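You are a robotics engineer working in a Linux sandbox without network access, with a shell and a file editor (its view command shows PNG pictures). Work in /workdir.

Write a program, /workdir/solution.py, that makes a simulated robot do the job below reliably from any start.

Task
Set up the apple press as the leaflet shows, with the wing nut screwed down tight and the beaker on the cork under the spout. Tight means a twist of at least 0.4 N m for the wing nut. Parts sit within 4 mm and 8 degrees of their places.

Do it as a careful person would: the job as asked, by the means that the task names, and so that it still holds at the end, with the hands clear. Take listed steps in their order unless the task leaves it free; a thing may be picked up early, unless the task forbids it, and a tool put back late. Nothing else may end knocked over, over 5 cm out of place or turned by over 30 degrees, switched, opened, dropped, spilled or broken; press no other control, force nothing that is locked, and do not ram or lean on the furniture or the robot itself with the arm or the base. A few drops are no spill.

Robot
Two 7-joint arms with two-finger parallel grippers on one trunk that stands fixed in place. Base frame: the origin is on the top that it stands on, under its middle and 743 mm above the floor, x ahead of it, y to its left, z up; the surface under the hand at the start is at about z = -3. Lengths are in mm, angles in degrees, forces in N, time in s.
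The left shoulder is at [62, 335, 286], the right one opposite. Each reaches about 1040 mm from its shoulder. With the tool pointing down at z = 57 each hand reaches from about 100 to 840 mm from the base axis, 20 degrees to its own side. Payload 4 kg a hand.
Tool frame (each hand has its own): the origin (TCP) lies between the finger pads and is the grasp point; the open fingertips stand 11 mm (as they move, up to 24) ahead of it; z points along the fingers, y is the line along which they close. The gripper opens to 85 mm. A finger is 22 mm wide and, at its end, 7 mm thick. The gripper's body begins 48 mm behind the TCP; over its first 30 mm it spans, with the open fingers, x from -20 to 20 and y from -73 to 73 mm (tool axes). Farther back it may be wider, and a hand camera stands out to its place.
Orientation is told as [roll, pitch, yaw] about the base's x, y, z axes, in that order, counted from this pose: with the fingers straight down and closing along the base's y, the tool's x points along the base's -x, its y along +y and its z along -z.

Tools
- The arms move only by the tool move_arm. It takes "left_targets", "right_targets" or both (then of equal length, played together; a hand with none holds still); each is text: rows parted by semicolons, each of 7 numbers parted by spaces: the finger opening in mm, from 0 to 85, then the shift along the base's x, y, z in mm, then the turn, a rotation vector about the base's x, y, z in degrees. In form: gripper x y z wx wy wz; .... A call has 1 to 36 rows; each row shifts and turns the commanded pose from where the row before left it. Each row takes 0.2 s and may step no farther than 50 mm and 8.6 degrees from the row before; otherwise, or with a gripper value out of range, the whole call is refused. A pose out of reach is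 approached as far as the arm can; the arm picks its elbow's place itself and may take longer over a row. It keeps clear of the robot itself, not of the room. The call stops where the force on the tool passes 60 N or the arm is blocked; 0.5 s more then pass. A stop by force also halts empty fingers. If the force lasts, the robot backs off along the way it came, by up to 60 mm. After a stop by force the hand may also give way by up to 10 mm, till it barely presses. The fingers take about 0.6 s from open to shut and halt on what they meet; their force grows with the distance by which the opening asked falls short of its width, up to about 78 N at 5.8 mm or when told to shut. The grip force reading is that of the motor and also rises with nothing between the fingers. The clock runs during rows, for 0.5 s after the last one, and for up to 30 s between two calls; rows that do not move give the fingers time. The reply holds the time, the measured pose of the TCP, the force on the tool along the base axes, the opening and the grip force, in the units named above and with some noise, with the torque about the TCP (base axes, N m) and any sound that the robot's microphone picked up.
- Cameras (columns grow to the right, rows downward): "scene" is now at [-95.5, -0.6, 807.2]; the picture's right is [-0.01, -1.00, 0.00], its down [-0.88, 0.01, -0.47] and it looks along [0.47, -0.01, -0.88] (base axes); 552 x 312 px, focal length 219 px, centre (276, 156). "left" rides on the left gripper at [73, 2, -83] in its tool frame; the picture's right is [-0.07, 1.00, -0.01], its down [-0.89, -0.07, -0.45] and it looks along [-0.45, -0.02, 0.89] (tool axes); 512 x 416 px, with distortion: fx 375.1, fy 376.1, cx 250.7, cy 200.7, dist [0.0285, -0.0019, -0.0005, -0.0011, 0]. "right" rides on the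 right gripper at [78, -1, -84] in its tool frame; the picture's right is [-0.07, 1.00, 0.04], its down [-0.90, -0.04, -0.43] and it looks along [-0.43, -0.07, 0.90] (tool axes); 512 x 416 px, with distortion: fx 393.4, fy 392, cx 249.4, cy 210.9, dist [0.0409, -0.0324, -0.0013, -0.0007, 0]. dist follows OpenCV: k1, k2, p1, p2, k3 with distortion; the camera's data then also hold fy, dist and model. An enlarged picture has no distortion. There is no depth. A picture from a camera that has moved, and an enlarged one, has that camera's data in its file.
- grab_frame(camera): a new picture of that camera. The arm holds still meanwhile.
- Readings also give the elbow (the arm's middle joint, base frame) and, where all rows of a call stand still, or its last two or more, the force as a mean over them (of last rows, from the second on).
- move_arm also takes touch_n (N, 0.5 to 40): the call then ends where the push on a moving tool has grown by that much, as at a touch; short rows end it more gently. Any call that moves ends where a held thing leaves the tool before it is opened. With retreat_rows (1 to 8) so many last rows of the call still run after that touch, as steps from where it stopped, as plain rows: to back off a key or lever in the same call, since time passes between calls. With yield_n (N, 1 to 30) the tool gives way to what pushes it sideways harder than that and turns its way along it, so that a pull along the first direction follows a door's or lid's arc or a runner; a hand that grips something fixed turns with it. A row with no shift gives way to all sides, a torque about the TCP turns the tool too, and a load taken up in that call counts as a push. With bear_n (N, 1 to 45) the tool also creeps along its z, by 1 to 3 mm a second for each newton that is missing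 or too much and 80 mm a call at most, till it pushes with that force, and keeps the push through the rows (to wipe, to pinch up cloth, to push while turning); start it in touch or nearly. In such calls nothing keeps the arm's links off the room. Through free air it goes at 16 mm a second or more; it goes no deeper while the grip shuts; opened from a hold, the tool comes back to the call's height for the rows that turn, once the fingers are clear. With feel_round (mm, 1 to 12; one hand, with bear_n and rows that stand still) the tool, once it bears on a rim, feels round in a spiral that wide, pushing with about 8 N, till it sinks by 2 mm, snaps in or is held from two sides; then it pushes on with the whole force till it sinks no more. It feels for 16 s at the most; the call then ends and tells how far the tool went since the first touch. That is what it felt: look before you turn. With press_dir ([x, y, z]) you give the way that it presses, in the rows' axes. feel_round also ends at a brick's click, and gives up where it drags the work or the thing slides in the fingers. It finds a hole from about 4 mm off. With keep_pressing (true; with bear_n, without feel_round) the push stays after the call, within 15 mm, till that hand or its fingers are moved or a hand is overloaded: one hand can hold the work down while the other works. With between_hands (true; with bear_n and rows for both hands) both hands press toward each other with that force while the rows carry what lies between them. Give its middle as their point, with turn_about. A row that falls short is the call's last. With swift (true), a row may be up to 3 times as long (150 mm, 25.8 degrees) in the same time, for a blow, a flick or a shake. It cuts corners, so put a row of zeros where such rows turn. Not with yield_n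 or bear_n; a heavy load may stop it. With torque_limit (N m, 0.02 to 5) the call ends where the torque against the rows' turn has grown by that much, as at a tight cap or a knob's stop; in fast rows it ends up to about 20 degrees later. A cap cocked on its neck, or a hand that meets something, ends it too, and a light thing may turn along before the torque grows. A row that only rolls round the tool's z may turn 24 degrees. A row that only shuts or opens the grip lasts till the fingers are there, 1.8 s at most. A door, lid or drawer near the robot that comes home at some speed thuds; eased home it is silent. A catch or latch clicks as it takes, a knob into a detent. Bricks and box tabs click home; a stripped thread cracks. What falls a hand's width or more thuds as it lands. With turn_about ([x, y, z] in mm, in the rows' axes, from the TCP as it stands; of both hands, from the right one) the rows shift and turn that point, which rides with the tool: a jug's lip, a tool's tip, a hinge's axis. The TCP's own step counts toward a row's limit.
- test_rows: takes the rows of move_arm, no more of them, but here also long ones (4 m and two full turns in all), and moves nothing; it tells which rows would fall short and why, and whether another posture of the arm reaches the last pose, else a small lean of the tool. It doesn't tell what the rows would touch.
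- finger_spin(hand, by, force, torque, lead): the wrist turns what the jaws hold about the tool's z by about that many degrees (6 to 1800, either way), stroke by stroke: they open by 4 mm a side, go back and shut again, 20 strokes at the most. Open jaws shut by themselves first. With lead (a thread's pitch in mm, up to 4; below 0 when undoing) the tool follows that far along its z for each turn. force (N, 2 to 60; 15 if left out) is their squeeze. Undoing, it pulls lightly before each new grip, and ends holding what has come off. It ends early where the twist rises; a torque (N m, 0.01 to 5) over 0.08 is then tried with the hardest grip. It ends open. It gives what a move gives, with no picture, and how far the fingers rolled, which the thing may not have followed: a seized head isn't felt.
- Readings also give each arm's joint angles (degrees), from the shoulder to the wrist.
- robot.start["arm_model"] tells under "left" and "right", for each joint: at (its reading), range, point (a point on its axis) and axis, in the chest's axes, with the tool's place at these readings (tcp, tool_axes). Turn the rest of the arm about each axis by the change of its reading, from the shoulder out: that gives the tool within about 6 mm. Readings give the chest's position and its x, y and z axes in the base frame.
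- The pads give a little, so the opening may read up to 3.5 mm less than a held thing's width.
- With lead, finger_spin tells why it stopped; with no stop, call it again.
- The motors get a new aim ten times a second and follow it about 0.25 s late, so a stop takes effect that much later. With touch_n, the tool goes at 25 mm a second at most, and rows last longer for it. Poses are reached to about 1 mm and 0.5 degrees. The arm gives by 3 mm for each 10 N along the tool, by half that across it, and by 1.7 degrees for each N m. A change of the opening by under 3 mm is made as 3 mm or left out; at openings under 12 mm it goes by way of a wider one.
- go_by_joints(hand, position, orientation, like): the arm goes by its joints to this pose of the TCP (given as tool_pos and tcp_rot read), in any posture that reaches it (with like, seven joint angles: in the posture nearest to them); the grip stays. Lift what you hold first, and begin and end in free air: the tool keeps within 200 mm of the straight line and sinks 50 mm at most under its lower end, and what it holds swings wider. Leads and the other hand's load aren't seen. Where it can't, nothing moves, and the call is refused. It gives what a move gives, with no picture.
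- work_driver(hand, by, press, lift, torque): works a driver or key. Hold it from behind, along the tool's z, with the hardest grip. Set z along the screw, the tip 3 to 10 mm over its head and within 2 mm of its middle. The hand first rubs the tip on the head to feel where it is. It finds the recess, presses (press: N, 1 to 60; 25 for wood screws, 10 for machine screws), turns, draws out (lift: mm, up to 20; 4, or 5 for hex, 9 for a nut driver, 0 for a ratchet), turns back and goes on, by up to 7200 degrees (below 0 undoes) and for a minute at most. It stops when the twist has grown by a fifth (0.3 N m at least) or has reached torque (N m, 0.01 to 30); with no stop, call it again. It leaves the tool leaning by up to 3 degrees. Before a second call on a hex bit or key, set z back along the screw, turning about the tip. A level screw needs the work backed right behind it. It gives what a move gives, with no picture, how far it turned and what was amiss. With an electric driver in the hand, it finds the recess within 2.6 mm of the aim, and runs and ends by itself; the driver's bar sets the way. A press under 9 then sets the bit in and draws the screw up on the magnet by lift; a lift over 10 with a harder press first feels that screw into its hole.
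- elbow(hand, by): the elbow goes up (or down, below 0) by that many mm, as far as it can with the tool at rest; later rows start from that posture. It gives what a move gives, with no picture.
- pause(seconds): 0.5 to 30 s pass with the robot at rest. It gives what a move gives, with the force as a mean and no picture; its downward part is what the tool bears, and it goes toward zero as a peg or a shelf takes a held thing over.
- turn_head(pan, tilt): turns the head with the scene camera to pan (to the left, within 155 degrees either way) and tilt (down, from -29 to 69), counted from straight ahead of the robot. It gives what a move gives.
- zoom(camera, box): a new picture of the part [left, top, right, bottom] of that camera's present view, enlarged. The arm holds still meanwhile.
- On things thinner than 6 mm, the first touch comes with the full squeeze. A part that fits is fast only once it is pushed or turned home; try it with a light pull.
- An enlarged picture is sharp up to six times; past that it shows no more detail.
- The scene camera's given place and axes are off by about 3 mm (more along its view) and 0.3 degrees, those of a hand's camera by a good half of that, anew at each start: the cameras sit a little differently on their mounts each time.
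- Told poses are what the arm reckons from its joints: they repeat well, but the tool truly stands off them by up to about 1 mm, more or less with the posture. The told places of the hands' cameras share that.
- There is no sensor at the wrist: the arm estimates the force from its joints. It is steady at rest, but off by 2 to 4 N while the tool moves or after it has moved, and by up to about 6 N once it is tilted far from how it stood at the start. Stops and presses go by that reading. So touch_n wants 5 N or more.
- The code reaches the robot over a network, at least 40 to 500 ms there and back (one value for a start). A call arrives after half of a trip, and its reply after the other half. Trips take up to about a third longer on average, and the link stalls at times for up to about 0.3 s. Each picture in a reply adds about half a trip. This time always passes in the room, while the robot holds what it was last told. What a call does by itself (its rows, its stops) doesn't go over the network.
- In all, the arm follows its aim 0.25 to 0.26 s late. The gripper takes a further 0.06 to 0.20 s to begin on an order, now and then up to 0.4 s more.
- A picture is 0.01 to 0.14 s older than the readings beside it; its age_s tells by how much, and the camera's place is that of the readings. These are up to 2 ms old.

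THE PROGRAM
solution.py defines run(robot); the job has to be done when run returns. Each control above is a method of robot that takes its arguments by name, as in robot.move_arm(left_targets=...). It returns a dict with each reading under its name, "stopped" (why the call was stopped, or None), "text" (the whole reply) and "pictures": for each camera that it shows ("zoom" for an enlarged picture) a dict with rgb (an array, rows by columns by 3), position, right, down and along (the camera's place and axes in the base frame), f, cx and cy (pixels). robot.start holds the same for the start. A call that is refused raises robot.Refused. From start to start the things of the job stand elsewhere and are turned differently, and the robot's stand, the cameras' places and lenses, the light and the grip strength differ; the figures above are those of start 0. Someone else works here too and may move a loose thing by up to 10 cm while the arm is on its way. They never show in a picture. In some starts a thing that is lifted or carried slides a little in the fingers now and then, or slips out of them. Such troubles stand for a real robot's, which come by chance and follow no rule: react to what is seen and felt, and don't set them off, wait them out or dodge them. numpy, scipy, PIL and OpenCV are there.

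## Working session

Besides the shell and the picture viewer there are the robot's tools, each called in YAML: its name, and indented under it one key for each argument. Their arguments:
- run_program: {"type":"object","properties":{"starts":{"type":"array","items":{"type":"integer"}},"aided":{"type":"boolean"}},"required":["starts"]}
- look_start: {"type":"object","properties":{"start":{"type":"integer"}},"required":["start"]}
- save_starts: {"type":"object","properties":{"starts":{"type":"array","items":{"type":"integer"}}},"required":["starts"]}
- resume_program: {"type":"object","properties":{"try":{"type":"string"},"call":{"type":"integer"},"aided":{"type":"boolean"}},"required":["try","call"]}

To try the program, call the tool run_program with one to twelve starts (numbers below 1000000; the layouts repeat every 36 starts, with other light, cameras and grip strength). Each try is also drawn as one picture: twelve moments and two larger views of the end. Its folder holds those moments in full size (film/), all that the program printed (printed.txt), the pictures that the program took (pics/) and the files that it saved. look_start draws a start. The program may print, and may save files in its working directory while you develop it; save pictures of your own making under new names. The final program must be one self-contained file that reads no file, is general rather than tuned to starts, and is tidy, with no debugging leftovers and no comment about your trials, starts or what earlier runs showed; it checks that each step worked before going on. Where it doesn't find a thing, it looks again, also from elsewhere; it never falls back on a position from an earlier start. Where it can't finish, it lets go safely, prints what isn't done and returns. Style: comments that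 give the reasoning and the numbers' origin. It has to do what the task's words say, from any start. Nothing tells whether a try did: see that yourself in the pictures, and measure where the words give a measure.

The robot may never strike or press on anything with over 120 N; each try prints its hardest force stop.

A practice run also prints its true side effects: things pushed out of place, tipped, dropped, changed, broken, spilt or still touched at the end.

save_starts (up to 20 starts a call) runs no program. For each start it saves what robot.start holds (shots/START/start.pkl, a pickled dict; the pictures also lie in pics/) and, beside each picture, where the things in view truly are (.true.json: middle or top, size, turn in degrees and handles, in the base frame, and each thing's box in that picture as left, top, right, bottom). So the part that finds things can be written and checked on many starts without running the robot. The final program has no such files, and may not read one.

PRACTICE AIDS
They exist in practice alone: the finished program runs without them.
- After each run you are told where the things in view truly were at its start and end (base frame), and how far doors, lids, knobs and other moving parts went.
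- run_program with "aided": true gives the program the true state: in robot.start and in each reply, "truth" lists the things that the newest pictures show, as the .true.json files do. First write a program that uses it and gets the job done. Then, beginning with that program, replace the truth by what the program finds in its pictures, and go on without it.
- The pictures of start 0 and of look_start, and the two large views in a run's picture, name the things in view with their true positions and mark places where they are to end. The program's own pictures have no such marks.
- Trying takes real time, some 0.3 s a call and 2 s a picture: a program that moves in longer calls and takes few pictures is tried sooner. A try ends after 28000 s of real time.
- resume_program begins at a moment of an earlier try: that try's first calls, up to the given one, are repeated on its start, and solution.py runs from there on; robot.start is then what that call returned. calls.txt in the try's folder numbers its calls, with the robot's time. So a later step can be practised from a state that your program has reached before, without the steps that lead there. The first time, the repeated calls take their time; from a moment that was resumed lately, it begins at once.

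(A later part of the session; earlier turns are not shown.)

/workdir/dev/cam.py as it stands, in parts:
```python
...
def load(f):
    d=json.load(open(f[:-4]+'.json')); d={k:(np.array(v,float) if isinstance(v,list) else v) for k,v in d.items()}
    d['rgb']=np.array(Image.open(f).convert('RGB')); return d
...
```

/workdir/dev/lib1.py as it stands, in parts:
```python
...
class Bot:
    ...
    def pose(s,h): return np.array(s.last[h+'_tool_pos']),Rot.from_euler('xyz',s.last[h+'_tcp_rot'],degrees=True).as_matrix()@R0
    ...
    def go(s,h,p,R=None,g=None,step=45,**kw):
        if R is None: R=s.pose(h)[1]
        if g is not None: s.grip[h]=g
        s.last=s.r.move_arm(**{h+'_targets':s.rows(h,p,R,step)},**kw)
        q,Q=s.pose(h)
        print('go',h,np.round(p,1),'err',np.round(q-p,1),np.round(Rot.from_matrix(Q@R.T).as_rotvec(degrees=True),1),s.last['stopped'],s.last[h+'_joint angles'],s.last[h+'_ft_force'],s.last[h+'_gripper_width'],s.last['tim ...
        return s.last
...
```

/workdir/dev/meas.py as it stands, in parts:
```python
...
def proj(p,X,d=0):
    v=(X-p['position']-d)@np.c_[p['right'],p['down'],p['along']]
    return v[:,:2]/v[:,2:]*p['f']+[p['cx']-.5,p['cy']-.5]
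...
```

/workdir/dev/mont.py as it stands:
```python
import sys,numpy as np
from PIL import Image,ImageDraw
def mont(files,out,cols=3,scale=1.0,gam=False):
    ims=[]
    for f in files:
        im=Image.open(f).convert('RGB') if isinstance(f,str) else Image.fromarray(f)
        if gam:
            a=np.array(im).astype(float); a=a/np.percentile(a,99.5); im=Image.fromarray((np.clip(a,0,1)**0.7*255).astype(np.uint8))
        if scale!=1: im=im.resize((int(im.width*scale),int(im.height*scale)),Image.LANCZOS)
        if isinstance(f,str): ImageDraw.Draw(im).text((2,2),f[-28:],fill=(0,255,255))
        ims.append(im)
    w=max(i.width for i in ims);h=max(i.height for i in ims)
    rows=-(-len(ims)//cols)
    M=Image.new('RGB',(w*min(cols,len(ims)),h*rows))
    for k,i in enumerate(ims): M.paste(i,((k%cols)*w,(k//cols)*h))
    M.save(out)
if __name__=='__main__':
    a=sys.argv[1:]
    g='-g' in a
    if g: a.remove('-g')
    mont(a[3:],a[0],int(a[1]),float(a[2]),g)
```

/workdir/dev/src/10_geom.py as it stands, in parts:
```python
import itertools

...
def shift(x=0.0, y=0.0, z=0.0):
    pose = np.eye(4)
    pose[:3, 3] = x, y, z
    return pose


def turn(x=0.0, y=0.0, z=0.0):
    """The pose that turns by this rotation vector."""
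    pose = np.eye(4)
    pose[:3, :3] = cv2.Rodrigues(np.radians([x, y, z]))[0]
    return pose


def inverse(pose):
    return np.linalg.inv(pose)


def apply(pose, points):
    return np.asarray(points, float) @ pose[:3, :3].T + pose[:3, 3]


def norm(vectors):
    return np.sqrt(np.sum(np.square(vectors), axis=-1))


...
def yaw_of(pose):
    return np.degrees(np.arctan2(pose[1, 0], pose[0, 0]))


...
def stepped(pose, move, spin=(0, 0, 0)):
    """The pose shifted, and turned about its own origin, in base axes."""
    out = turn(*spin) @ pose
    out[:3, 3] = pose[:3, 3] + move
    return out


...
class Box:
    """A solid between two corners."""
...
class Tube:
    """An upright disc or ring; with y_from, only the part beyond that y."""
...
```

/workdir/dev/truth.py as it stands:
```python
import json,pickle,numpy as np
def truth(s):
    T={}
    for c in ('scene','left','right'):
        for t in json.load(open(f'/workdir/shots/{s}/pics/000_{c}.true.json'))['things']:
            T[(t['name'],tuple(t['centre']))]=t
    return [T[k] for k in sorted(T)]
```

View /workdir/dev/v.png

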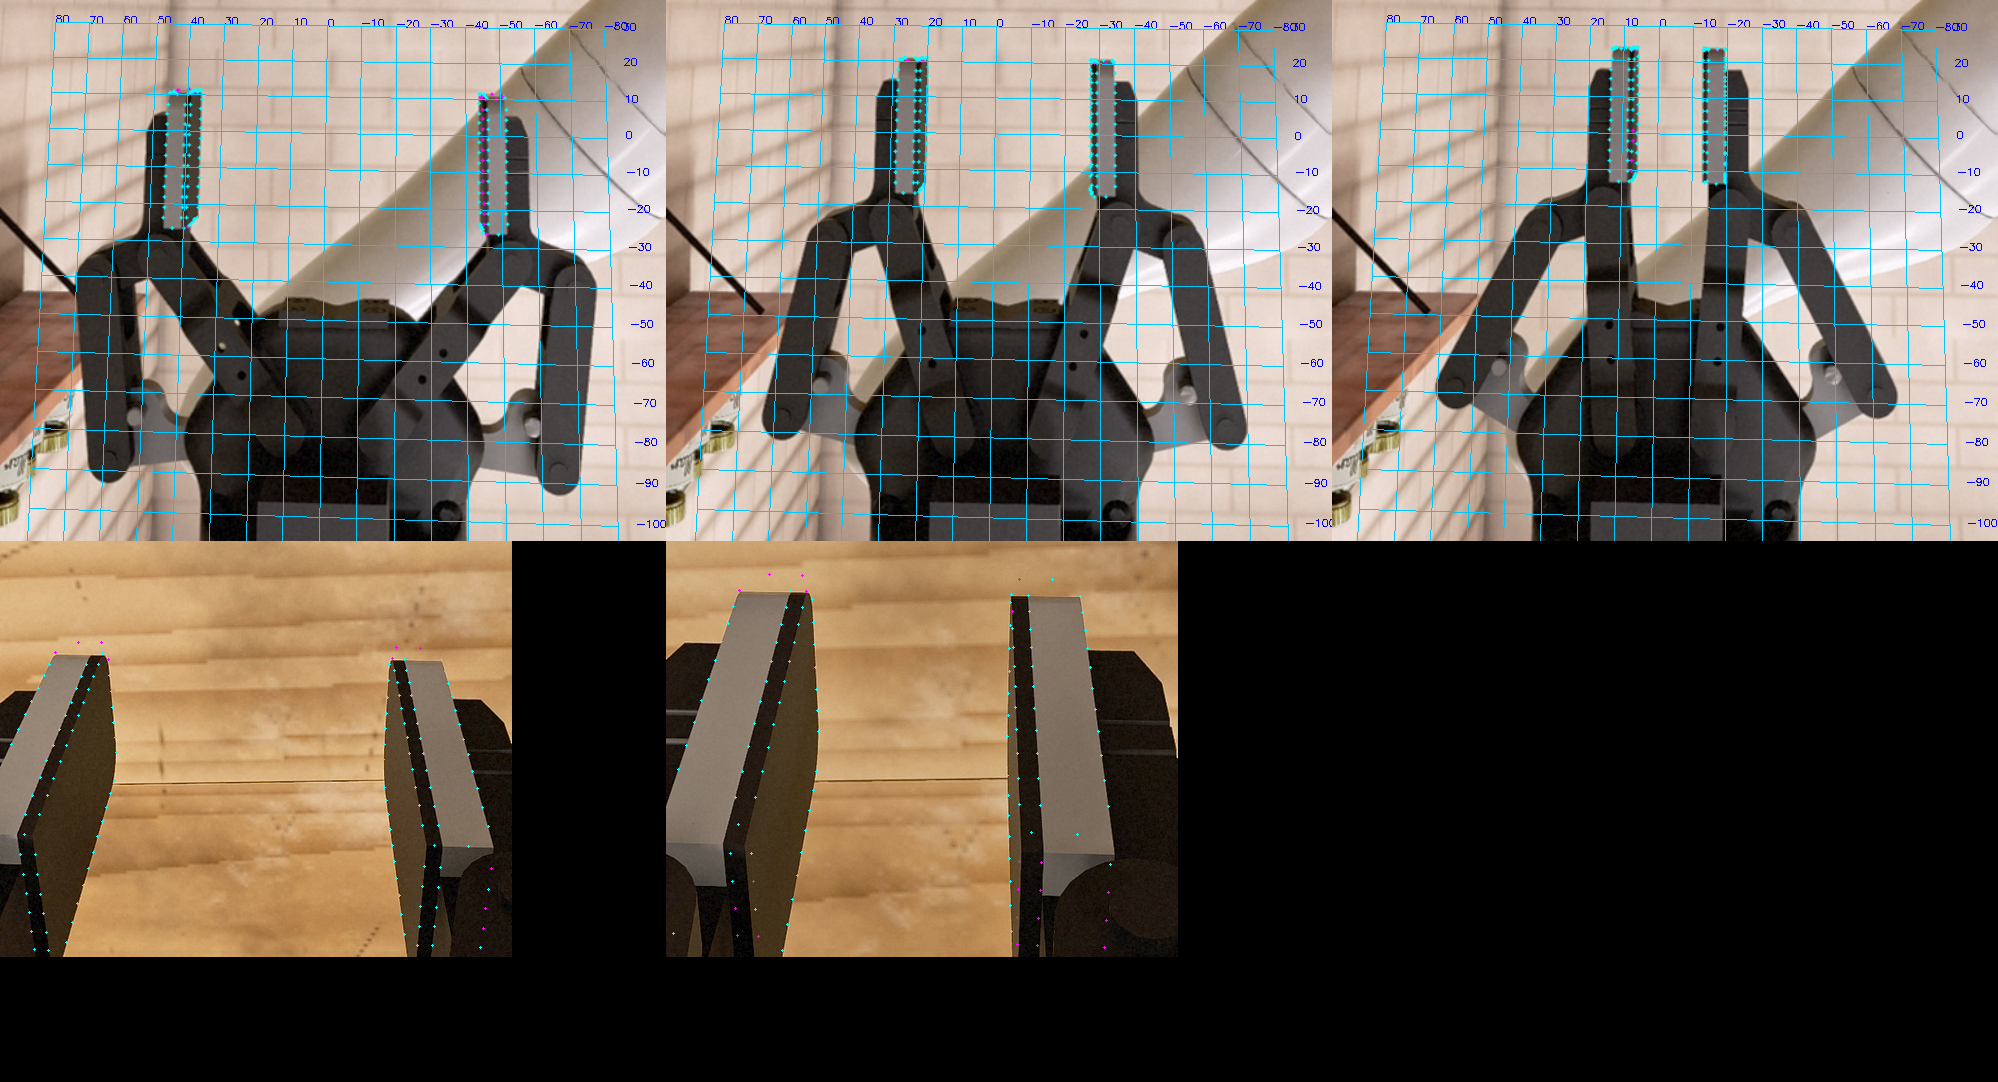

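```bash
cd /workdir/dev; cat > src/20_shapes.py <<'E'


# --------------------------------------------------------------------------------------
# The kit and the hand as solids. The kit's sizes were measured in enlarged pictures from
# several sides, at scale 1; the whole kit may be some percent larger or smaller. Each
# part's origin is on its underside. The press's origin is on the table under the spindle,
# with x along the spout; a half-moon's origin is the middle of its circle.
# --------------------------------------------------------------------------------------

TRAY_FLOOR, TRAY_RIM, SPINDLE_TOP = 82, 94, 246
CORK_X, CORK_TOP = 118, 13

SOLIDS = {
    "press": [Box((-90, -84.5, 0), (164.5, 84.5, 12)),                  # base board
              Tube(0, 33, 12.7, CORK_TOP, centre=(CORK_X, 0)),
              Tube(0, 71.1, 77, TRAY_FLOOR), Tube(71, 75, 77, TRAY_RIM),
              Box((75, -11, 72), (106, 11, 87)),                        # spout
              Tube(0, 7, TRAY_FLOOR, 216), Tube(0, 5.7, 216, 243),      # shank and thread
              Tube(0, 4.8, 243, SPINDLE_TOP)],                          # plain tip
    "drain board": [Tube(13.9, 67, 0, 8), Tube(8, 14, 0, 19), Tube(8, 11, 19, 22)],
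    "basket": [Tube(55, 61, 0, 70), Tube(15.5, 55.1, 0, 54)],           # staves and pulp
    "half-moon": [Tube(9, 53, 0, 9.6, y_from=1), Box((-38, 14, 9.5), (38, 34, 23.5))],
    "block": [Box((-42, -10, 0), (42, 10, 20))],
    "pressure plate": [Tube(15.9, 39, 0, 6), Tube(8, 16, 0, 20)],
    "wing nut": [Tube(6.3, 13, 0, 19.5), Box((12.3, -4.4, 4.7), (41.5, 4.4, 23)),
                 Box((-12.3, -4.4, 4.7), (-41.5, 4.4, 23))],
    "beaker": [Tube(25.7, 28, 0, 51.5), Tube(0, 25.8, 0, 3)],
}


class Thing:
    """Solids at a pose and a scale."""

    def __init__(self, kind, pose, scale=1.0, solids=None):
        self.kind, self.pose, self.scale = kind, pose, scale
        self.solids = solids or SOLIDS[kind]
        self.outline = np.vstack([solid.rims[:, :3] for solid in self.solids])
        self.middle = (self.outline.min(axis=0) + self.outline.max(axis=0)) / 2
        self.reach = norm(self.outline - self.middle).max()

    @property
    def frame(self):
        return self.pose * [self.scale, self.scale, self.scale, 1]

    @property
    def centre(self):
        return apply(self.frame, self.middle)

    @property
    def radius(self):
        return self.reach * self.scale

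    @property
    def points(self):
        return apply(self.frame, self.outline)

    def at(self, pose, scale=None):
        moved = copy.copy(self)
        moved.pose, moved.scale = pose, scale or self.scale
        return moved

    def distance(self, points):
        local = apply(inverse(self.frame), points)
        return self.scale * np.min([solid.distance(local) for solid in self.solids], axis=0)

    def gap_to(self, other, far=30.0):
        """The free gap to another thing, below 0 where they overlap and `far` at the most."""
        gap = far
        if norm(self.centre - other.centre) < self.radius + other.radius + far:
            for a, b in ((self, other), (other, self)):
                points = a.points
                near = points[norm(points - b.centre) < b.radius + far]
                gap = min(gap, b.distance(near).min(initial=far))
        return gap

    def hides(self, points, eye):
        hidden = np.zeros(len(points), bool)
        near = balls_hide(np.r_[self.centre, self.radius + 2][None], points, eye)
        if near.any():
            back = inverse(self.frame)
            local, eye = apply(back, points[near]), apply(back, eye)
            hidden[near] = np.any([solid.hides(local, eye) for solid in self.solids], axis=0)
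        return hidden

    def edges(self, eye):
        """Edge points and directions, in the thing's own frame, that face this eye."""
        eye = apply(inverse(self.frame), eye)
        edges = np.vstack([solid.edges(eye) for solid in self.solids])
        return edges[~np.any([solid.hides(edges[:, :3], eye) for solid in self.solids], axis=0)]


def balls_hide(balls, points, eye):
    """Which points lie behind any of the balls (rows of x, y, z, radius)."""
    rays, centres = points - eye, balls[:, :3] - eye
    square = np.sum(rays ** 2, axis=1)[:, None]
    dots = rays @ centres.T
    t = np.clip(dots / square, 0, 1)
    miss = np.sum(centres ** 2, axis=1) - 2 * t * dots + t * t * square
    return (miss < balls[:, 3] ** 2).any(axis=1)


def fingertip(opening):
    """How far the tips stand ahead of the TCP: each finger swings on a link of 57 mm."""
    return np.sqrt(57.15 ** 2 - (opening / 2 - 5) ** 2) - 32.4


PAD_HALF, PAD_LENGTH, PAD_THICK, PAD_RUBBER = 11, 37.5, 6.65, 1.55


@functools.lru_cache(maxsize=None)
def gripper(opening, camera=None):
    """The gripper in its tool frame, as the other hand's camera shows it from two sides."""
    y, tip = opening / 2, fingertip(opening)
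    solids = [Box((-20, -73, -100), (20, 73, -48)), Tube(0, 39, -170, -100),
              Box((-55, -18, -126), (-31, 18, -84))]                    # plug housing
    for side in (-1, 1):
        solids += [Box((-PAD_HALF, side * y, tip - PAD_LENGTH),
                       (PAD_HALF, side * (y + PAD_THICK), tip)),
                   Box((-7.5, side * (y + 6), tip - 40), (7.5, side * (y + 12.5), tip - 5)),
                   Box((-14, side * y, tip - 56), (14, side * (y + 31), tip - 38)),
                   Box((-18, side * y, -60), (18, side * min(73, y + 46), tip - 53))]
    if camera:
        x, y, z = camera
        solids += [Box((x - 16, y - 18, z - 34), (x + 26, y + 18, z + 8)),
                   Box((35, -12, -134), (x, 12, z - 16)),               # its bracket
                   Box((35, -50, -170), (80, 50, -138))]                # the wrist's housing
    return Thing("hand", np.eye(4), solids=solids)
E
sed -i 's/^import itertools/import copy\nimport functools\nimport itertools/' src/10_geom.py
cat > src/30_vision.py <<'E'


# --------------------------------------------------------------------------------------
# Measuring in pictures: a thing's edges are laid over the picture and moved until they
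# lie on its steps of colour. Steps are taken between logarithms, so that neither the
# light nor a colour cast matters.
# --------------------------------------------------------------------------------------

CLEAR_STEP = 0.04   # a step of log colour per pixel that stands out of the cameras' grain


class View:
    """A picture without distortion, and what of the robot stood in the way when it was taken."""

    def __init__(self, camera, picture, error=(0, 0, 0), balls=None, hands=()):
        self.camera, self.balls, self.hands = camera, balls, list(hands)
        self.pose = shift(*(np.array(picture["position"]) + error))
        self.pose[:3, :3] = np.c_[picture["right"], picture["down"], picture["along"]]
        self.eye, self.focal = self.pose[:3, 3], picture["f"]
        self.middle = np.array([picture["cx"], picture["cy"]]) - 0.5
        self.rgb = np.asarray(picture["rgb"])
        self.size = np.array(self.rgb.shape[1::-1])

    @functools.cached_property
    def image(self):
        floor = 6 + 0.1 * np.median(self.rgb)   # keeps the grain in dark places small
        return np.log(cv2.GaussianBlur(self.rgb.astype(np.float32), (0, 0), 0.7) + float(floor))

    def project(self, points):
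        local = (points - self.eye) @ self.pose[:3, :3]
        return local[..., :2] / np.maximum(local[..., 2:], 1) * self.focal + self.middle

    def sample(self, pixels):
        """The log colour at an array (rows, columns, 2) of pixels."""
        return cv2.remap(self.image, pixels.astype(np.float32), None, cv2.INTER_LINEAR,
                         borderMode=cv2.BORDER_REPLICATE)

    def sees(self, points, screens=()):
        pixels = self.project(points)
        seen = np.all((pixels > 2) & (pixels < self.size - 3), axis=1)
        if self.balls is not None:
            seen[seen] = ~balls_hide(self.balls, points[seen], self.eye)
        for screen in [*self.hands, *screens]:
            seen[seen] = ~screen.hides(points[seen], self.eye)
        return seen


class Probe:
    """One thing's visible edges in one view, with the picture's steps across each of them."""

    def __init__(self, view, place, x, screens, reach):
        thing = place(x, view)
        edges = thing.edges(view.eye)
        self.share = 0.0
        if len(edges):
            seen = view.sees(apply(thing.frame, edges[:, :3]), screens)
            edges, self.share = edges[seen], seen.mean()
        self.count = len(edges)
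        if not self.count:
            return
        self.points = points = apply(thing.frame, edges[:, :3])
        pixels = view.project(points)
        along = view.project(apply(thing.frame, edges[:, :3] + edges[:, 3:])) - pixels
        along /= norm(along)[:, None] + 1e-9
        across = along[:, ::-1] * [1, -1]
        self.pixels = pixels
        self.per_mm = view.focal / np.median(norm(points - view.eye))
        # How far each edge point moves across its edge for a unit of each parameter.
        self.slopes = np.stack(
            [np.sum((view.project(apply(place(x + step, view).frame, edges[:, :3])) - pixels)
                    * across, axis=1) / 1e-3 for step in 1e-3 * np.eye(len(x))], axis=1)
        span = np.ceil(min(reach * self.per_mm, 150) + 4)
        self.offsets = np.arange(-span, span + 0.1, 0.5)
        line = pixels[:, None] + across[:, None] * self.offsets[:, None]
        colour = sum(view.sample(line + along[:, None] * k) for k in (-1.5, 0, 1.5)) / 3
        steps = 2 * norm(ndimage.gaussian_filter1d(colour, 1.2, axis=1, order=1))
        self.strength = steps ** 2 / (steps ** 2 + CLEAR_STEP ** 2)
        self.peaks = self.strength * (steps >= ndimage.maximum_filter1d(steps, 5, axis=1))

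    def nearest(self, width):
        """For each edge point, the offset and the weight of the best step near it."""
        width = max(width * self.per_mm, 1.0)
        score = self.peaks * np.exp(-0.5 * (self.offsets / width) ** 2)
        return self.offsets[score.argmax(axis=1)], score.max(axis=1)

    def votes(self, changes, width):
        """How well the edges would lie on steps after each of these parameter changes."""
        width = 2 * max(width * self.per_mm, 1.0)
        bell = np.exp(-0.5 * (np.arange(-int(2 * width), int(2 * width) + 1) / width) ** 2)
        spread = np.exp(ndimage.grey_dilation(np.log(self.peaks + 0.02),
                                              structure=np.log(bell)[None], mode="nearest"))
        rows = np.arange(0, self.count, 1 + self.count // 250)
        columns = 2 * (changes @ self.slopes[rows].T - self.offsets[0]) + 0.5
        columns = np.clip(columns, 0, len(self.offsets) - 1).astype(int)
        return spread[rows, columns].mean(axis=1) * self.count


Fit = collections.namedtuple("Fit", "x support share probes")


def fit(views, models, spread, search=None, start=None):
    """Finds the parameters x that lay the models' edges on the pictures.

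    A model is (place, screens): place(x, view) gives the thing, and the screens may hide it.
    `spread` is how far each parameter is expected to be from 0. A wide random search over
    `search` comes first, because an edge easily locks on to its neighbour; least squares
    follow. Support is the mean weight of the edges (0 to 1), share the part of them in sight.
    """
    spread = np.array(spread, float)
    search = spread if search is None else np.array(search, float)
    x = np.zeros(len(spread)) if start is None else np.array(start, float)
    random = np.random.default_rng(0)

    def probe(reach):
        probes = [Probe(view, place, x, screens, reach)
                  for view in views for place, screens in models]
        return [p for p in probes if p.count]

    for part in (1.0, 0.4) if search.any() else ():
        probes = probe(4 * part * search.max())
        if probes:
            draws = np.vstack([np.zeros(len(x)), random.normal(size=(2500, len(x)))])
            changes = draws * search * part
            votes = sum(p.votes(changes, 0.2 * part * search.max()) for p in probes)
            x = x + changes[np.argmax(votes * (1 - 0.01 * norm(draws * (search > 0)) ** 2))]
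    for width in (1.0, 0.7, 0.5, 0.4, 0.4):
        probes = probe(3 * width)
        if not probes:
            return Fit(x, 0.0, 0.0, [])
        matrix, pull = np.diag(spread ** -2.0), -x / spread ** 2
        for p in probes:
            offset, weight = p.nearest(width)
            # An edge point is good to a pixel, and to 0.6 mm for the sake of the bevels.
            weight = weight / (1 + (0.6 * p.per_mm) ** 2)
            matrix += p.slopes.T @ (p.slopes * weight[:, None])
            pull += p.slopes.T @ (offset * weight)
        x = x + np.linalg.solve(matrix, pull)
    support = np.concatenate([p.nearest(0.6)[1] for p in probes]).mean()
    return Fit(x, support, max(p.share for p in probes), probes)


def grid(x_range, y_range, pitch):
    """Points (rows, columns, 3) over a rectangle at z = 0."""
    x, y = np.meshgrid(np.arange(*x_range, pitch), np.arange(*y_range, pitch), indexing="ij")
    return np.dstack([x, y, 0.0 * x])


def find_tray(view):
    """The middle of the press's tray: a green disc of 150 mm with no green around it."""
    points = grid((-200, 950), (-800, 800), 5) + [0, 0, TRAY_FLOOR]
    seen = view.sees(points.reshape(-1, 3)).reshape(points.shape[:2])
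    if not seen.any():
        return None
    colour = view.sample(view.project(points))
    green = colour[..., 1] - colour[..., 0]
    green = np.clip((green - np.median(green[seen]) - 0.15) / 0.2, 0, 1) * seen
    radius = norm(grid((-110, 111), (-110, 111), 5))
    disc, ring = radius < 70, (radius > 88) & (radius < 110)
    score = cv2.filter2D(green, -1, disc / disc.sum() - ring / ring.sum())
    return points.reshape(-1, 3)[score.argmax()] if score.max() > 0.3 else None


def fit_press(view, tray):
    """The press's place, turn and scale in an enlarged picture of it."""
    found = []
    for scale in (0.94, 1.0, 1.06):
        # Up or down the line of sight to the tray at this scale; then all the way round.
        ray = tray - view.eye
        x, y, _ = view.eye + ray * (scale * 86 + TABLE_GUESS - view.eye[2]) / ray[2]
        bowl = Thing("press", shift(x, y, TABLE_GUESS), scale, SOLIDS["press"][2:4])
        result = fit([view], [(sized(bowl), ())], (6, 6, 1e-3, 2))
        found.append((result.support, sized(bowl)(result.x, view)))
    bowl = max(found, key=lambda item: item[0])[1]
    board = Thing("press", bowl.pose, bowl.scale, [SOLIDS["press"][k] for k in (0, 1, 4)])
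    scores = []
    for yaw in range(0, 360, 2):
        p = Probe(view, sized(board), np.array([0, 0, yaw, 0.0]), [bowl], 6)
        scores.append(p.nearest(2)[1].sum() / (p.count + 40) if p.count else 0)
    press = Thing("press", bowl.pose @ turn(z=2 * np.argmax(scores)), bowl.scale)
    result = fit([view], [(sized(press), ())], (2, 2, 2, 1))
    return sized(press)(result.x, view), result


TABLE_GUESS = -3.0   # the task's height of the table, till it is measured


def sized(thing):
    """A model that slides (x, y), turns (yaw) and grows (percent) on the table."""
    return lambda x, view: thing.at(stepped(thing.pose, (x[0], x[1], 0), (0, 0, x[2])),
                                    thing.scale * (1 + x[3] / 100))


def upright(thing):
    """A model that shifts (x, y, z) and turns about the vertical."""
    return lambda x, view: thing.at(stepped(thing.pose, x[:3], (0, 0, x[3])))
E
sed -i 's/^import copy/import collections\nimport copy/' src/10_geom.py
cat > src/40_arm.py <<'E'


# --------------------------------------------------------------------------------------
# The arms' kinematics. The robot does not keep its links off the room, so the program
# picks every posture itself and checks it first, with the arm as a string of balls.
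# --------------------------------------------------------------------------------------

DOWN = np.diag([-1.0, 1, -1, 1])   # the tool's axes at roll = pitch = yaw = 0
JOINT_MARGIN = 2.0                 # degrees kept from each joint's end

# Balls in the tool frame that enclose the fingers, gripper, camera and wrist housing.
HAND_BALLS = np.array([[0, -28, -2, 30], [0, 28, -2, 30], [0, -40, -62, 44], [0, 40, -62, 44],
                       [-10, 0, -115, 52], [80, 0, -98, 32], [55, -25, -153, 36],
                       [55, 25, -153, 36], [0, 0, -185, 43], [0, 0, -230, 43]], float)
# Balls on the links: from which joint to which, how far between them, how far along the
# first one's axis (the joints' housings stand out sideways), and the radius.
LINK_BALLS = np.array([[0, 1, 0.5, 0, 50], [1, 3, 0, -25, 52], [1, 3, 0, 25, 52]]
                      + [[1, 3, t, 0, r] for t, r in zip(np.arange(1, 8) / 8,
                                                         (66, 60, 52, 50, 52, 60, 66))]
                      + [[3, 5, 0, -25, 52], [3, 5, 0, 25, 52]]
                      + [[3, 5, t, 0, r] for t, r in zip(np.arange(1, 7) / 7,
                                                         (66, 60, 50, 44, 44, 52))]
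                      + [[5, 6, 0, -20, 44], [5, 6, 0, 20, 44], [5, 6, 0.25, 0, 52]])
FOREARM = 13   # the first of the balls beyond the elbow


def column(bottom, top, radius):
    """Balls along a line."""
    count = int(norm(np.subtract(top, bottom)) / radius * 1.3) + 2
    return np.c_[np.linspace(bottom, top, count), np.full(count, radius)]


class Chain:
    """One arm's joints, from robot.start["arm_model"]; postures come in rows of seven."""

    def __init__(self, start, side):
        model = start["arm_model"][side]
        chest = shift(*start["chest position"])
        chest[:3, :3] = np.transpose(start["chest axes"])
        self.at, self.ends = np.array(model["at"]), np.transpose(model["range"])
        self.points = apply(chest, model["point"])
        self.axes = np.array(model["axis"]) @ chest[:3, :3].T
        self.axes /= norm(self.axes)[:, None]
        self.cross = np.array([np.cross(np.eye(3), axis) for axis in self.axes])
        self.tcp = apply(chest, model["tcp"])
        self.tool = Rotation.from_matrix(
            chest[:3, :3] @ np.transpose(model["tool_axes"])).as_matrix()
        self.foot = self.points[0] * [1, 1, 0]

    def forward(self, postures):
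        """The tool poses, and a point on and the direction of each joint's axis."""
        angles = np.radians(np.atleast_2d(postures) - self.at)[:, :, None, None]
        count = len(angles)
        turns = (np.eye(3) + np.sin(angles) * self.cross
                 + (1 - np.cos(angles)) * (self.cross @ self.cross))
        rotation, offset = np.tile(np.eye(3), (count, 1, 1)), np.zeros((count, 3))
        points, axes = np.empty((2, count, 7, 3))
        for j in range(7):
            points[:, j], axes[:, j] = rotation @ self.points[j] + offset, rotation @ self.axes[j]
            rotation = rotation @ turns[:, j]
            offset = points[:, j] - rotation @ self.points[j]
        poses = np.tile(np.eye(4), (count, 1, 1))
        poses[:, :3, :3], poses[:, :3, 3] = rotation @ self.tool, rotation @ self.tcp + offset
        return poses, points, axes

    def solve(self, seeds, poses, rounds=40, margin=JOINT_MARGIN):
        """Damped least squares from each seed; also which seeds arrived.

        It takes the least joint motion, as the arm itself does when it follows rows.
        """
        postures = np.array(np.atleast_2d(seeds), float)
        poses = np.broadcast_to(poses, (len(postures), 4, 4))
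        busy = np.arange(len(postures))
        for _ in range(rounds):
            tools, points, axes = self.forward(postures[busy])
            turns = poses[busy, :3, :3] @ tools[:, :3, :3].transpose(0, 2, 1)
            # 300 mm weigh as much as a radian.
            error = np.c_[(poses[busy, :3, 3] - tools[:, :3, 3]) / 300,
                          Rotation.from_matrix(turns).as_rotvec()]
            on = norm(error) > 5e-4
            busy, error = busy[on], error[on]
            if not len(busy):
                break
            slopes = np.dstack([np.cross(axes, tools[:, None, :3, 3] - points) / 300, axes])[on]
            damping = (1e-4 + 0.02 * norm(error))[:, None, None] * np.eye(6)
            step = (slopes @ np.linalg.solve(slopes.transpose(0, 2, 1) @ slopes + damping,
                                             error[..., None]))[..., 0]
            step /= np.maximum(1, 2 * np.abs(step).max(axis=1, keepdims=True))
            postures[busy] = np.clip(postures[busy] + np.degrees(step),
                                     self.ends[0] + margin, self.ends[1] - margin)
        return postures, ~np.isin(np.arange(len(postures)), busy)

    def balls(self, postures, carried=HAND_BALLS):
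        """The balls (posture, ball, 4) of the links and of what the tool carries."""
        tools, points, axes = self.forward(postures)
        a, b = LINK_BALLS[:, 0].astype(int), LINK_BALLS[:, 1].astype(int)
        links = (points[:, a] + LINK_BALLS[:, 2:3] * (points[:, b] - points[:, a])
                 + LINK_BALLS[:, 3:4] * axes[:, a])
        hand = carried[:, :3] @ tools[:, :3, :3].transpose(0, 2, 1) + tools[:, None, :3, 3]
        radii = np.r_[LINK_BALLS[:, 4], carried[:, 3]]
        return np.dstack([np.hstack([links, hand]), np.tile(radii, (len(tools), 1))])


# The trunk: a drum and a plate at the origin, and the head's mast, which leans back.
TRUNK = Thing("trunk", np.eye(4),
              solids=[Tube(0, 58, -10, 60), Box((-125, -35, 55), (70, 35, 102))])
MAST = column((-10, 0, 100), (-150, 0, 740), 32)
E
cat > lib.py <<'E'
import glob,pickle,os,sys,time
for _f in sorted(glob.glob('/workdir/dev/src/[0-9]*.py')): exec(compile(open(_f).read(),_f,'exec'))
from mont import mont
from truth import truth
np.set_printoptions(suppress=True,precision=2,linewidth=170)
def canvas(v,k=1):
    a=v.rgb.astype(float); im=(255*np.clip(a/np.percentile(a,99.7),0,1)**.75).astype(np.uint8)
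    return cv2.resize(im,None,fx=k,fy=k,interpolation=cv2.INTER_CUBIC) if k!=1 else im.copy()
def draw(im,v,t,col=(0,255,255),screens=()):
    k=im.shape[1]/v.size[0]; P=apply(t.frame,t.edges(v.eye)[:,:3]); P=P[v.sees(P,screens)]
    for u in ((v.project(P)+.5)*k).astype(int): im[u[1]:u[1]+1+(k>1.2),u[0]:u[0]+1+(k>1.2)]=col
    return im
def shot(s): return pickle.load(open(f'/workdir/shots/{s}/start.pkl','rb'))
def allballs(st,r=None):
    r=r or st; B=[MAST]
    for h in ('left','right'):
        c=Chain(st,h); B+=[c.balls(r[h+'_joint angles'])[0],column(c.foot,c.points[0],50)]
    return np.vstack(B)
SHOTS=sorted(map(int,os.listdir('/workdir/shots')))
E
python3 - <<'E'
from lib import *
o=[];o2=[]
for s in SHOTS:
    st=shot(s); v=View('scene',st['pictures']['scene'],balls=allballs(st)); t=time.time()
    tr=find_tray(v); p,r=fit_press(v,tr)
    print(s,p.pose[:2,3].round(),round(yaw_of(p.pose)),round(p.scale-truth(s)[0]['size'][0]/134,3),round(r.support,2),round(time.time()-t,1),end=' | ')
    u=(v.project(tr)*3).astype(int); o.append(draw(canvas(v,3),v,p)[u[1]-90:u[1]+130,u[0]-100:u[0]+150])
    if s in (1,11,29,32):
        im=canvas(v,1.5); draw(im,View('scene',st['pictures']['scene']),TRUNK)
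        uu=np.dstack(np.meshgrid(np.arange(im.shape[1]),np.arange(im.shape[0]))).reshape(-1,2)/1.5
        P=apply(v.pose,np.c_[(uu-v.middle)/v.focal,np.ones(len(uu))]*1500); m=np.concatenate([balls_hide(v.balls,a,v.eye) for a in np.array_split(P,20)]).reshape(im.shape[:2])
        im[m^ndimage.binary_erosion(m)]=(255,0,255); o2.append(im)
mont(o[:36],'v.png',9,.75); mont(o2,'v2.png',2)
E
```

```text
0 [341.  -7.] -84 -0.005 0.78 0.7 | 1 [253.  40.] -93 -0.002 0.84 0.5 | 2 [306.  29.] -85 -0.013 0.82 0.5 | 3 [321. 135.] -86 -0.011 0.81 0.5 | 4 [328.  64.] -94 0.001 0.8 0.6 | 5 [310. -17.] -92 -0.008 0.75 0.5 | 6 [325. -58.] -83 -0.007 0.78 0.5 | 7 [313. 150.] -84 -0.009 0.82 0.6 | 8 [300.  48.] -87 -0.016 0.8 0.5 | 9 [365. 159.] -95 -0.008 0.8 0.5 | 10 [224. 347.] 176 -0.043 0.75 0.4 | 11 [474. -18.] 0 0.0 0.75 0.6 | 12 [248. -72.] -89 -0.012 0.83 0.5 | 13 [327. -12.] -90 -0.005 0.8 0.5 | 14 [327. -64.] -83 -0.004 0.79 0.5 | 15 [ 318. -159.] -95 -0.005 0.74 0.6 | 16 [316.  45.] -87 -0.012 0.75 0.5 | 17 [341. -37.] -91 -0.005 0.75 0.5 | 18 [347. -13.] -84 -0.012 0.73 0.5 | 19 [ 347. -117.] -83 -0.003 0.8 0.6 | 20 [246.   5.] -84 -0.005 0.82 0.5 | 21 [296. -30.] -94 -0.008 0.78 0.5 | 22 [294.  53.] -86 -0.009 0.79 0.5 | 23 [320. 191.] -88 -0.01 0.82 0.7 | 24 [326.  85.] -94 0.003 0.83 0.5 | 25 [299.  50.] -92 -0.002 0.81 0.5 | 26 [ 311. -205.] -97 -0.016 0.84 0.5 | 27 [331. -22.] -88 -0.015 0.82 0.6 | 28 [318.  -8.] -92 -0.01 0.79 0.5 | 29 [317. 326.] -89 -0.006 0.83 0.5 | 30 [291.  12.] -91 -0.008 0.84 0.5 | 31 [428. -62.] -2 -0.015 0.81 0.6 | 32 [265. -61.] -93 -0.018 0.78 0.5 | 33 [ 293. -179.] -92 -0.024 0.81 0.5 | 34 [271. 303.] -86 -0.015 0.78 0.5 | 35 [436. 225.] -135 -0.017 0.76 0.6 | 36 [344.  -2.] -84 0.003 0.78 0.5 | 37 [253.  39.] -93 -0.008 0.83 0.5 | 38 [316.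  27.] -85 -0.005 0.78 0.5 | 39 [312. 134.] -86 -0.014 0.8 0.7 | 46 [221. 349.] -86 -0.013 0.81 0.4 | 47 [474. -14.] 0 0.004 0.8 0.5 | 72 [343. -11.] -84 0.002 0.81 0.5 | 73 [252.  42.] -94 -0.004 0.8 0.5 | 82 [219. 353.] -86 -0.019 0.84 0.4 | 83 [468. -11.] 0 -0.003 0.77 0.5 | 1000 [310. -13.] -92 -0.003 0.77 0.5 | 1001 [322. 325.] -89 -0.001 0.81 0.5 | 1002 [276.   9.] -92 -0.019 0.81 0.7 | 1003 [431. -58.] -2 -0.015 0.72 0.5 | 1004 [264. -59.] -93 -0.014 0.78 0.5 | 1005 [ 294. -180.] -92 -0.024 0.78 0.5 | 1006 [280. 308.] -86 -0.007 0.79 0.5 | 1007 [439. 223.] -135 -0.022 0.79 0.6 | 1008 [336.  -9.] -84 -0.009 0.81 0.5 | 1009 [257.  44.] -93 -0.01 0.82 0.5 | 
```

View /workdir/dev/v2.png

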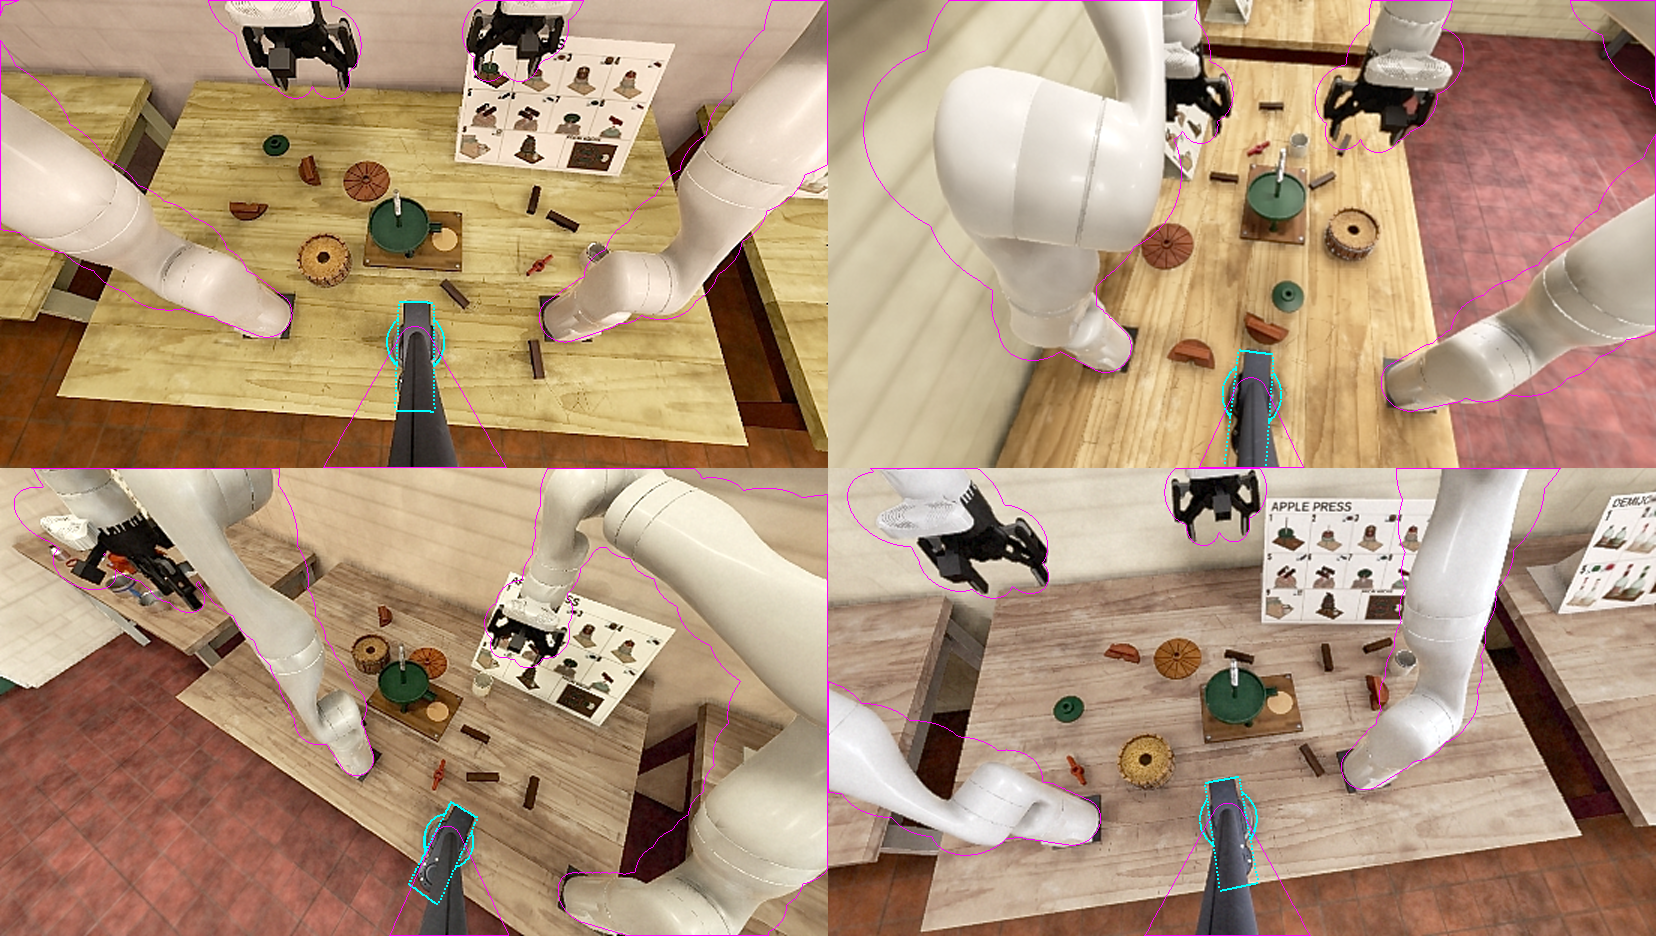

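```bash
cd /workdir; cat dev/src/[0-9]*.py - > solution.py <<'E'
import pickle
def run(robot):
    st=robot.start; log={'start':st,'pics':[]}; last=st
    def allballs():
        B=[MAST]
        for h in ('left','right'):
            c=Chain(st,h); B+=[c.balls(last[h+'_joint angles'])[0],column(c.foot,c.points[0],50)]
        return np.vstack(B)
    v=View('scene',st['pictures']['scene'],balls=allballs())
    def zoom(name,v,box):
        box=np.clip(box,0,np.r_[v.size,v.size])
        p=robot.zoom(camera=v.camera,box=[float(b) for b in box])['pictures']['zoom']
        log['pics'].append((name,v.camera,p,{k:x for k,x in last.items() if k!='pictures'})); return View(v.camera,p,balls=allballs())
    def box(v,P): u=v.project(P); return np.r_[u.min(0),u.max(0)]
    tray=find_tray(v)
    z=zoom('press',v,box(v,tray+np.array([[-190,0,-80],[190,0,-80],[0,190,-80],[0,-190,-80],[0,0,190]])))
    press,r=fit_press(z,tray)
    b=np.clip(box(v,apply(press.pose,grid((-600,601),(-380,381),20).reshape(-1,3))),0,np.r_[v.size,v.size])
    w=(b[2:]-b[:2])/2+12
    for x in (b[0],b[2]-w[0]):
        for y in (b[1],b[3]-w[1]): zoom('tile',v,[x,y,x+w[0],y+w[1]])
    rows='30 0 0 0 0 0 0;'*3+'30 0 0 0 0 0 0'
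    last=robot.move_arm(left_targets=rows,right_targets=rows)
    for h in ('left','right'):
        hv=View(h,st['pictures'][h]); zoom('wide',hv,[0,0,512,416])
        T=shift(*last[h+'_tool_pos'])@DOWN
        zoom('pads',hv,box(hv,apply(T,Box((-14,-25,-16),(14,25,28)).corners)))
    pickle.dump(log,open('log.pkl','wb'))
E
```

```text
(no output)
```

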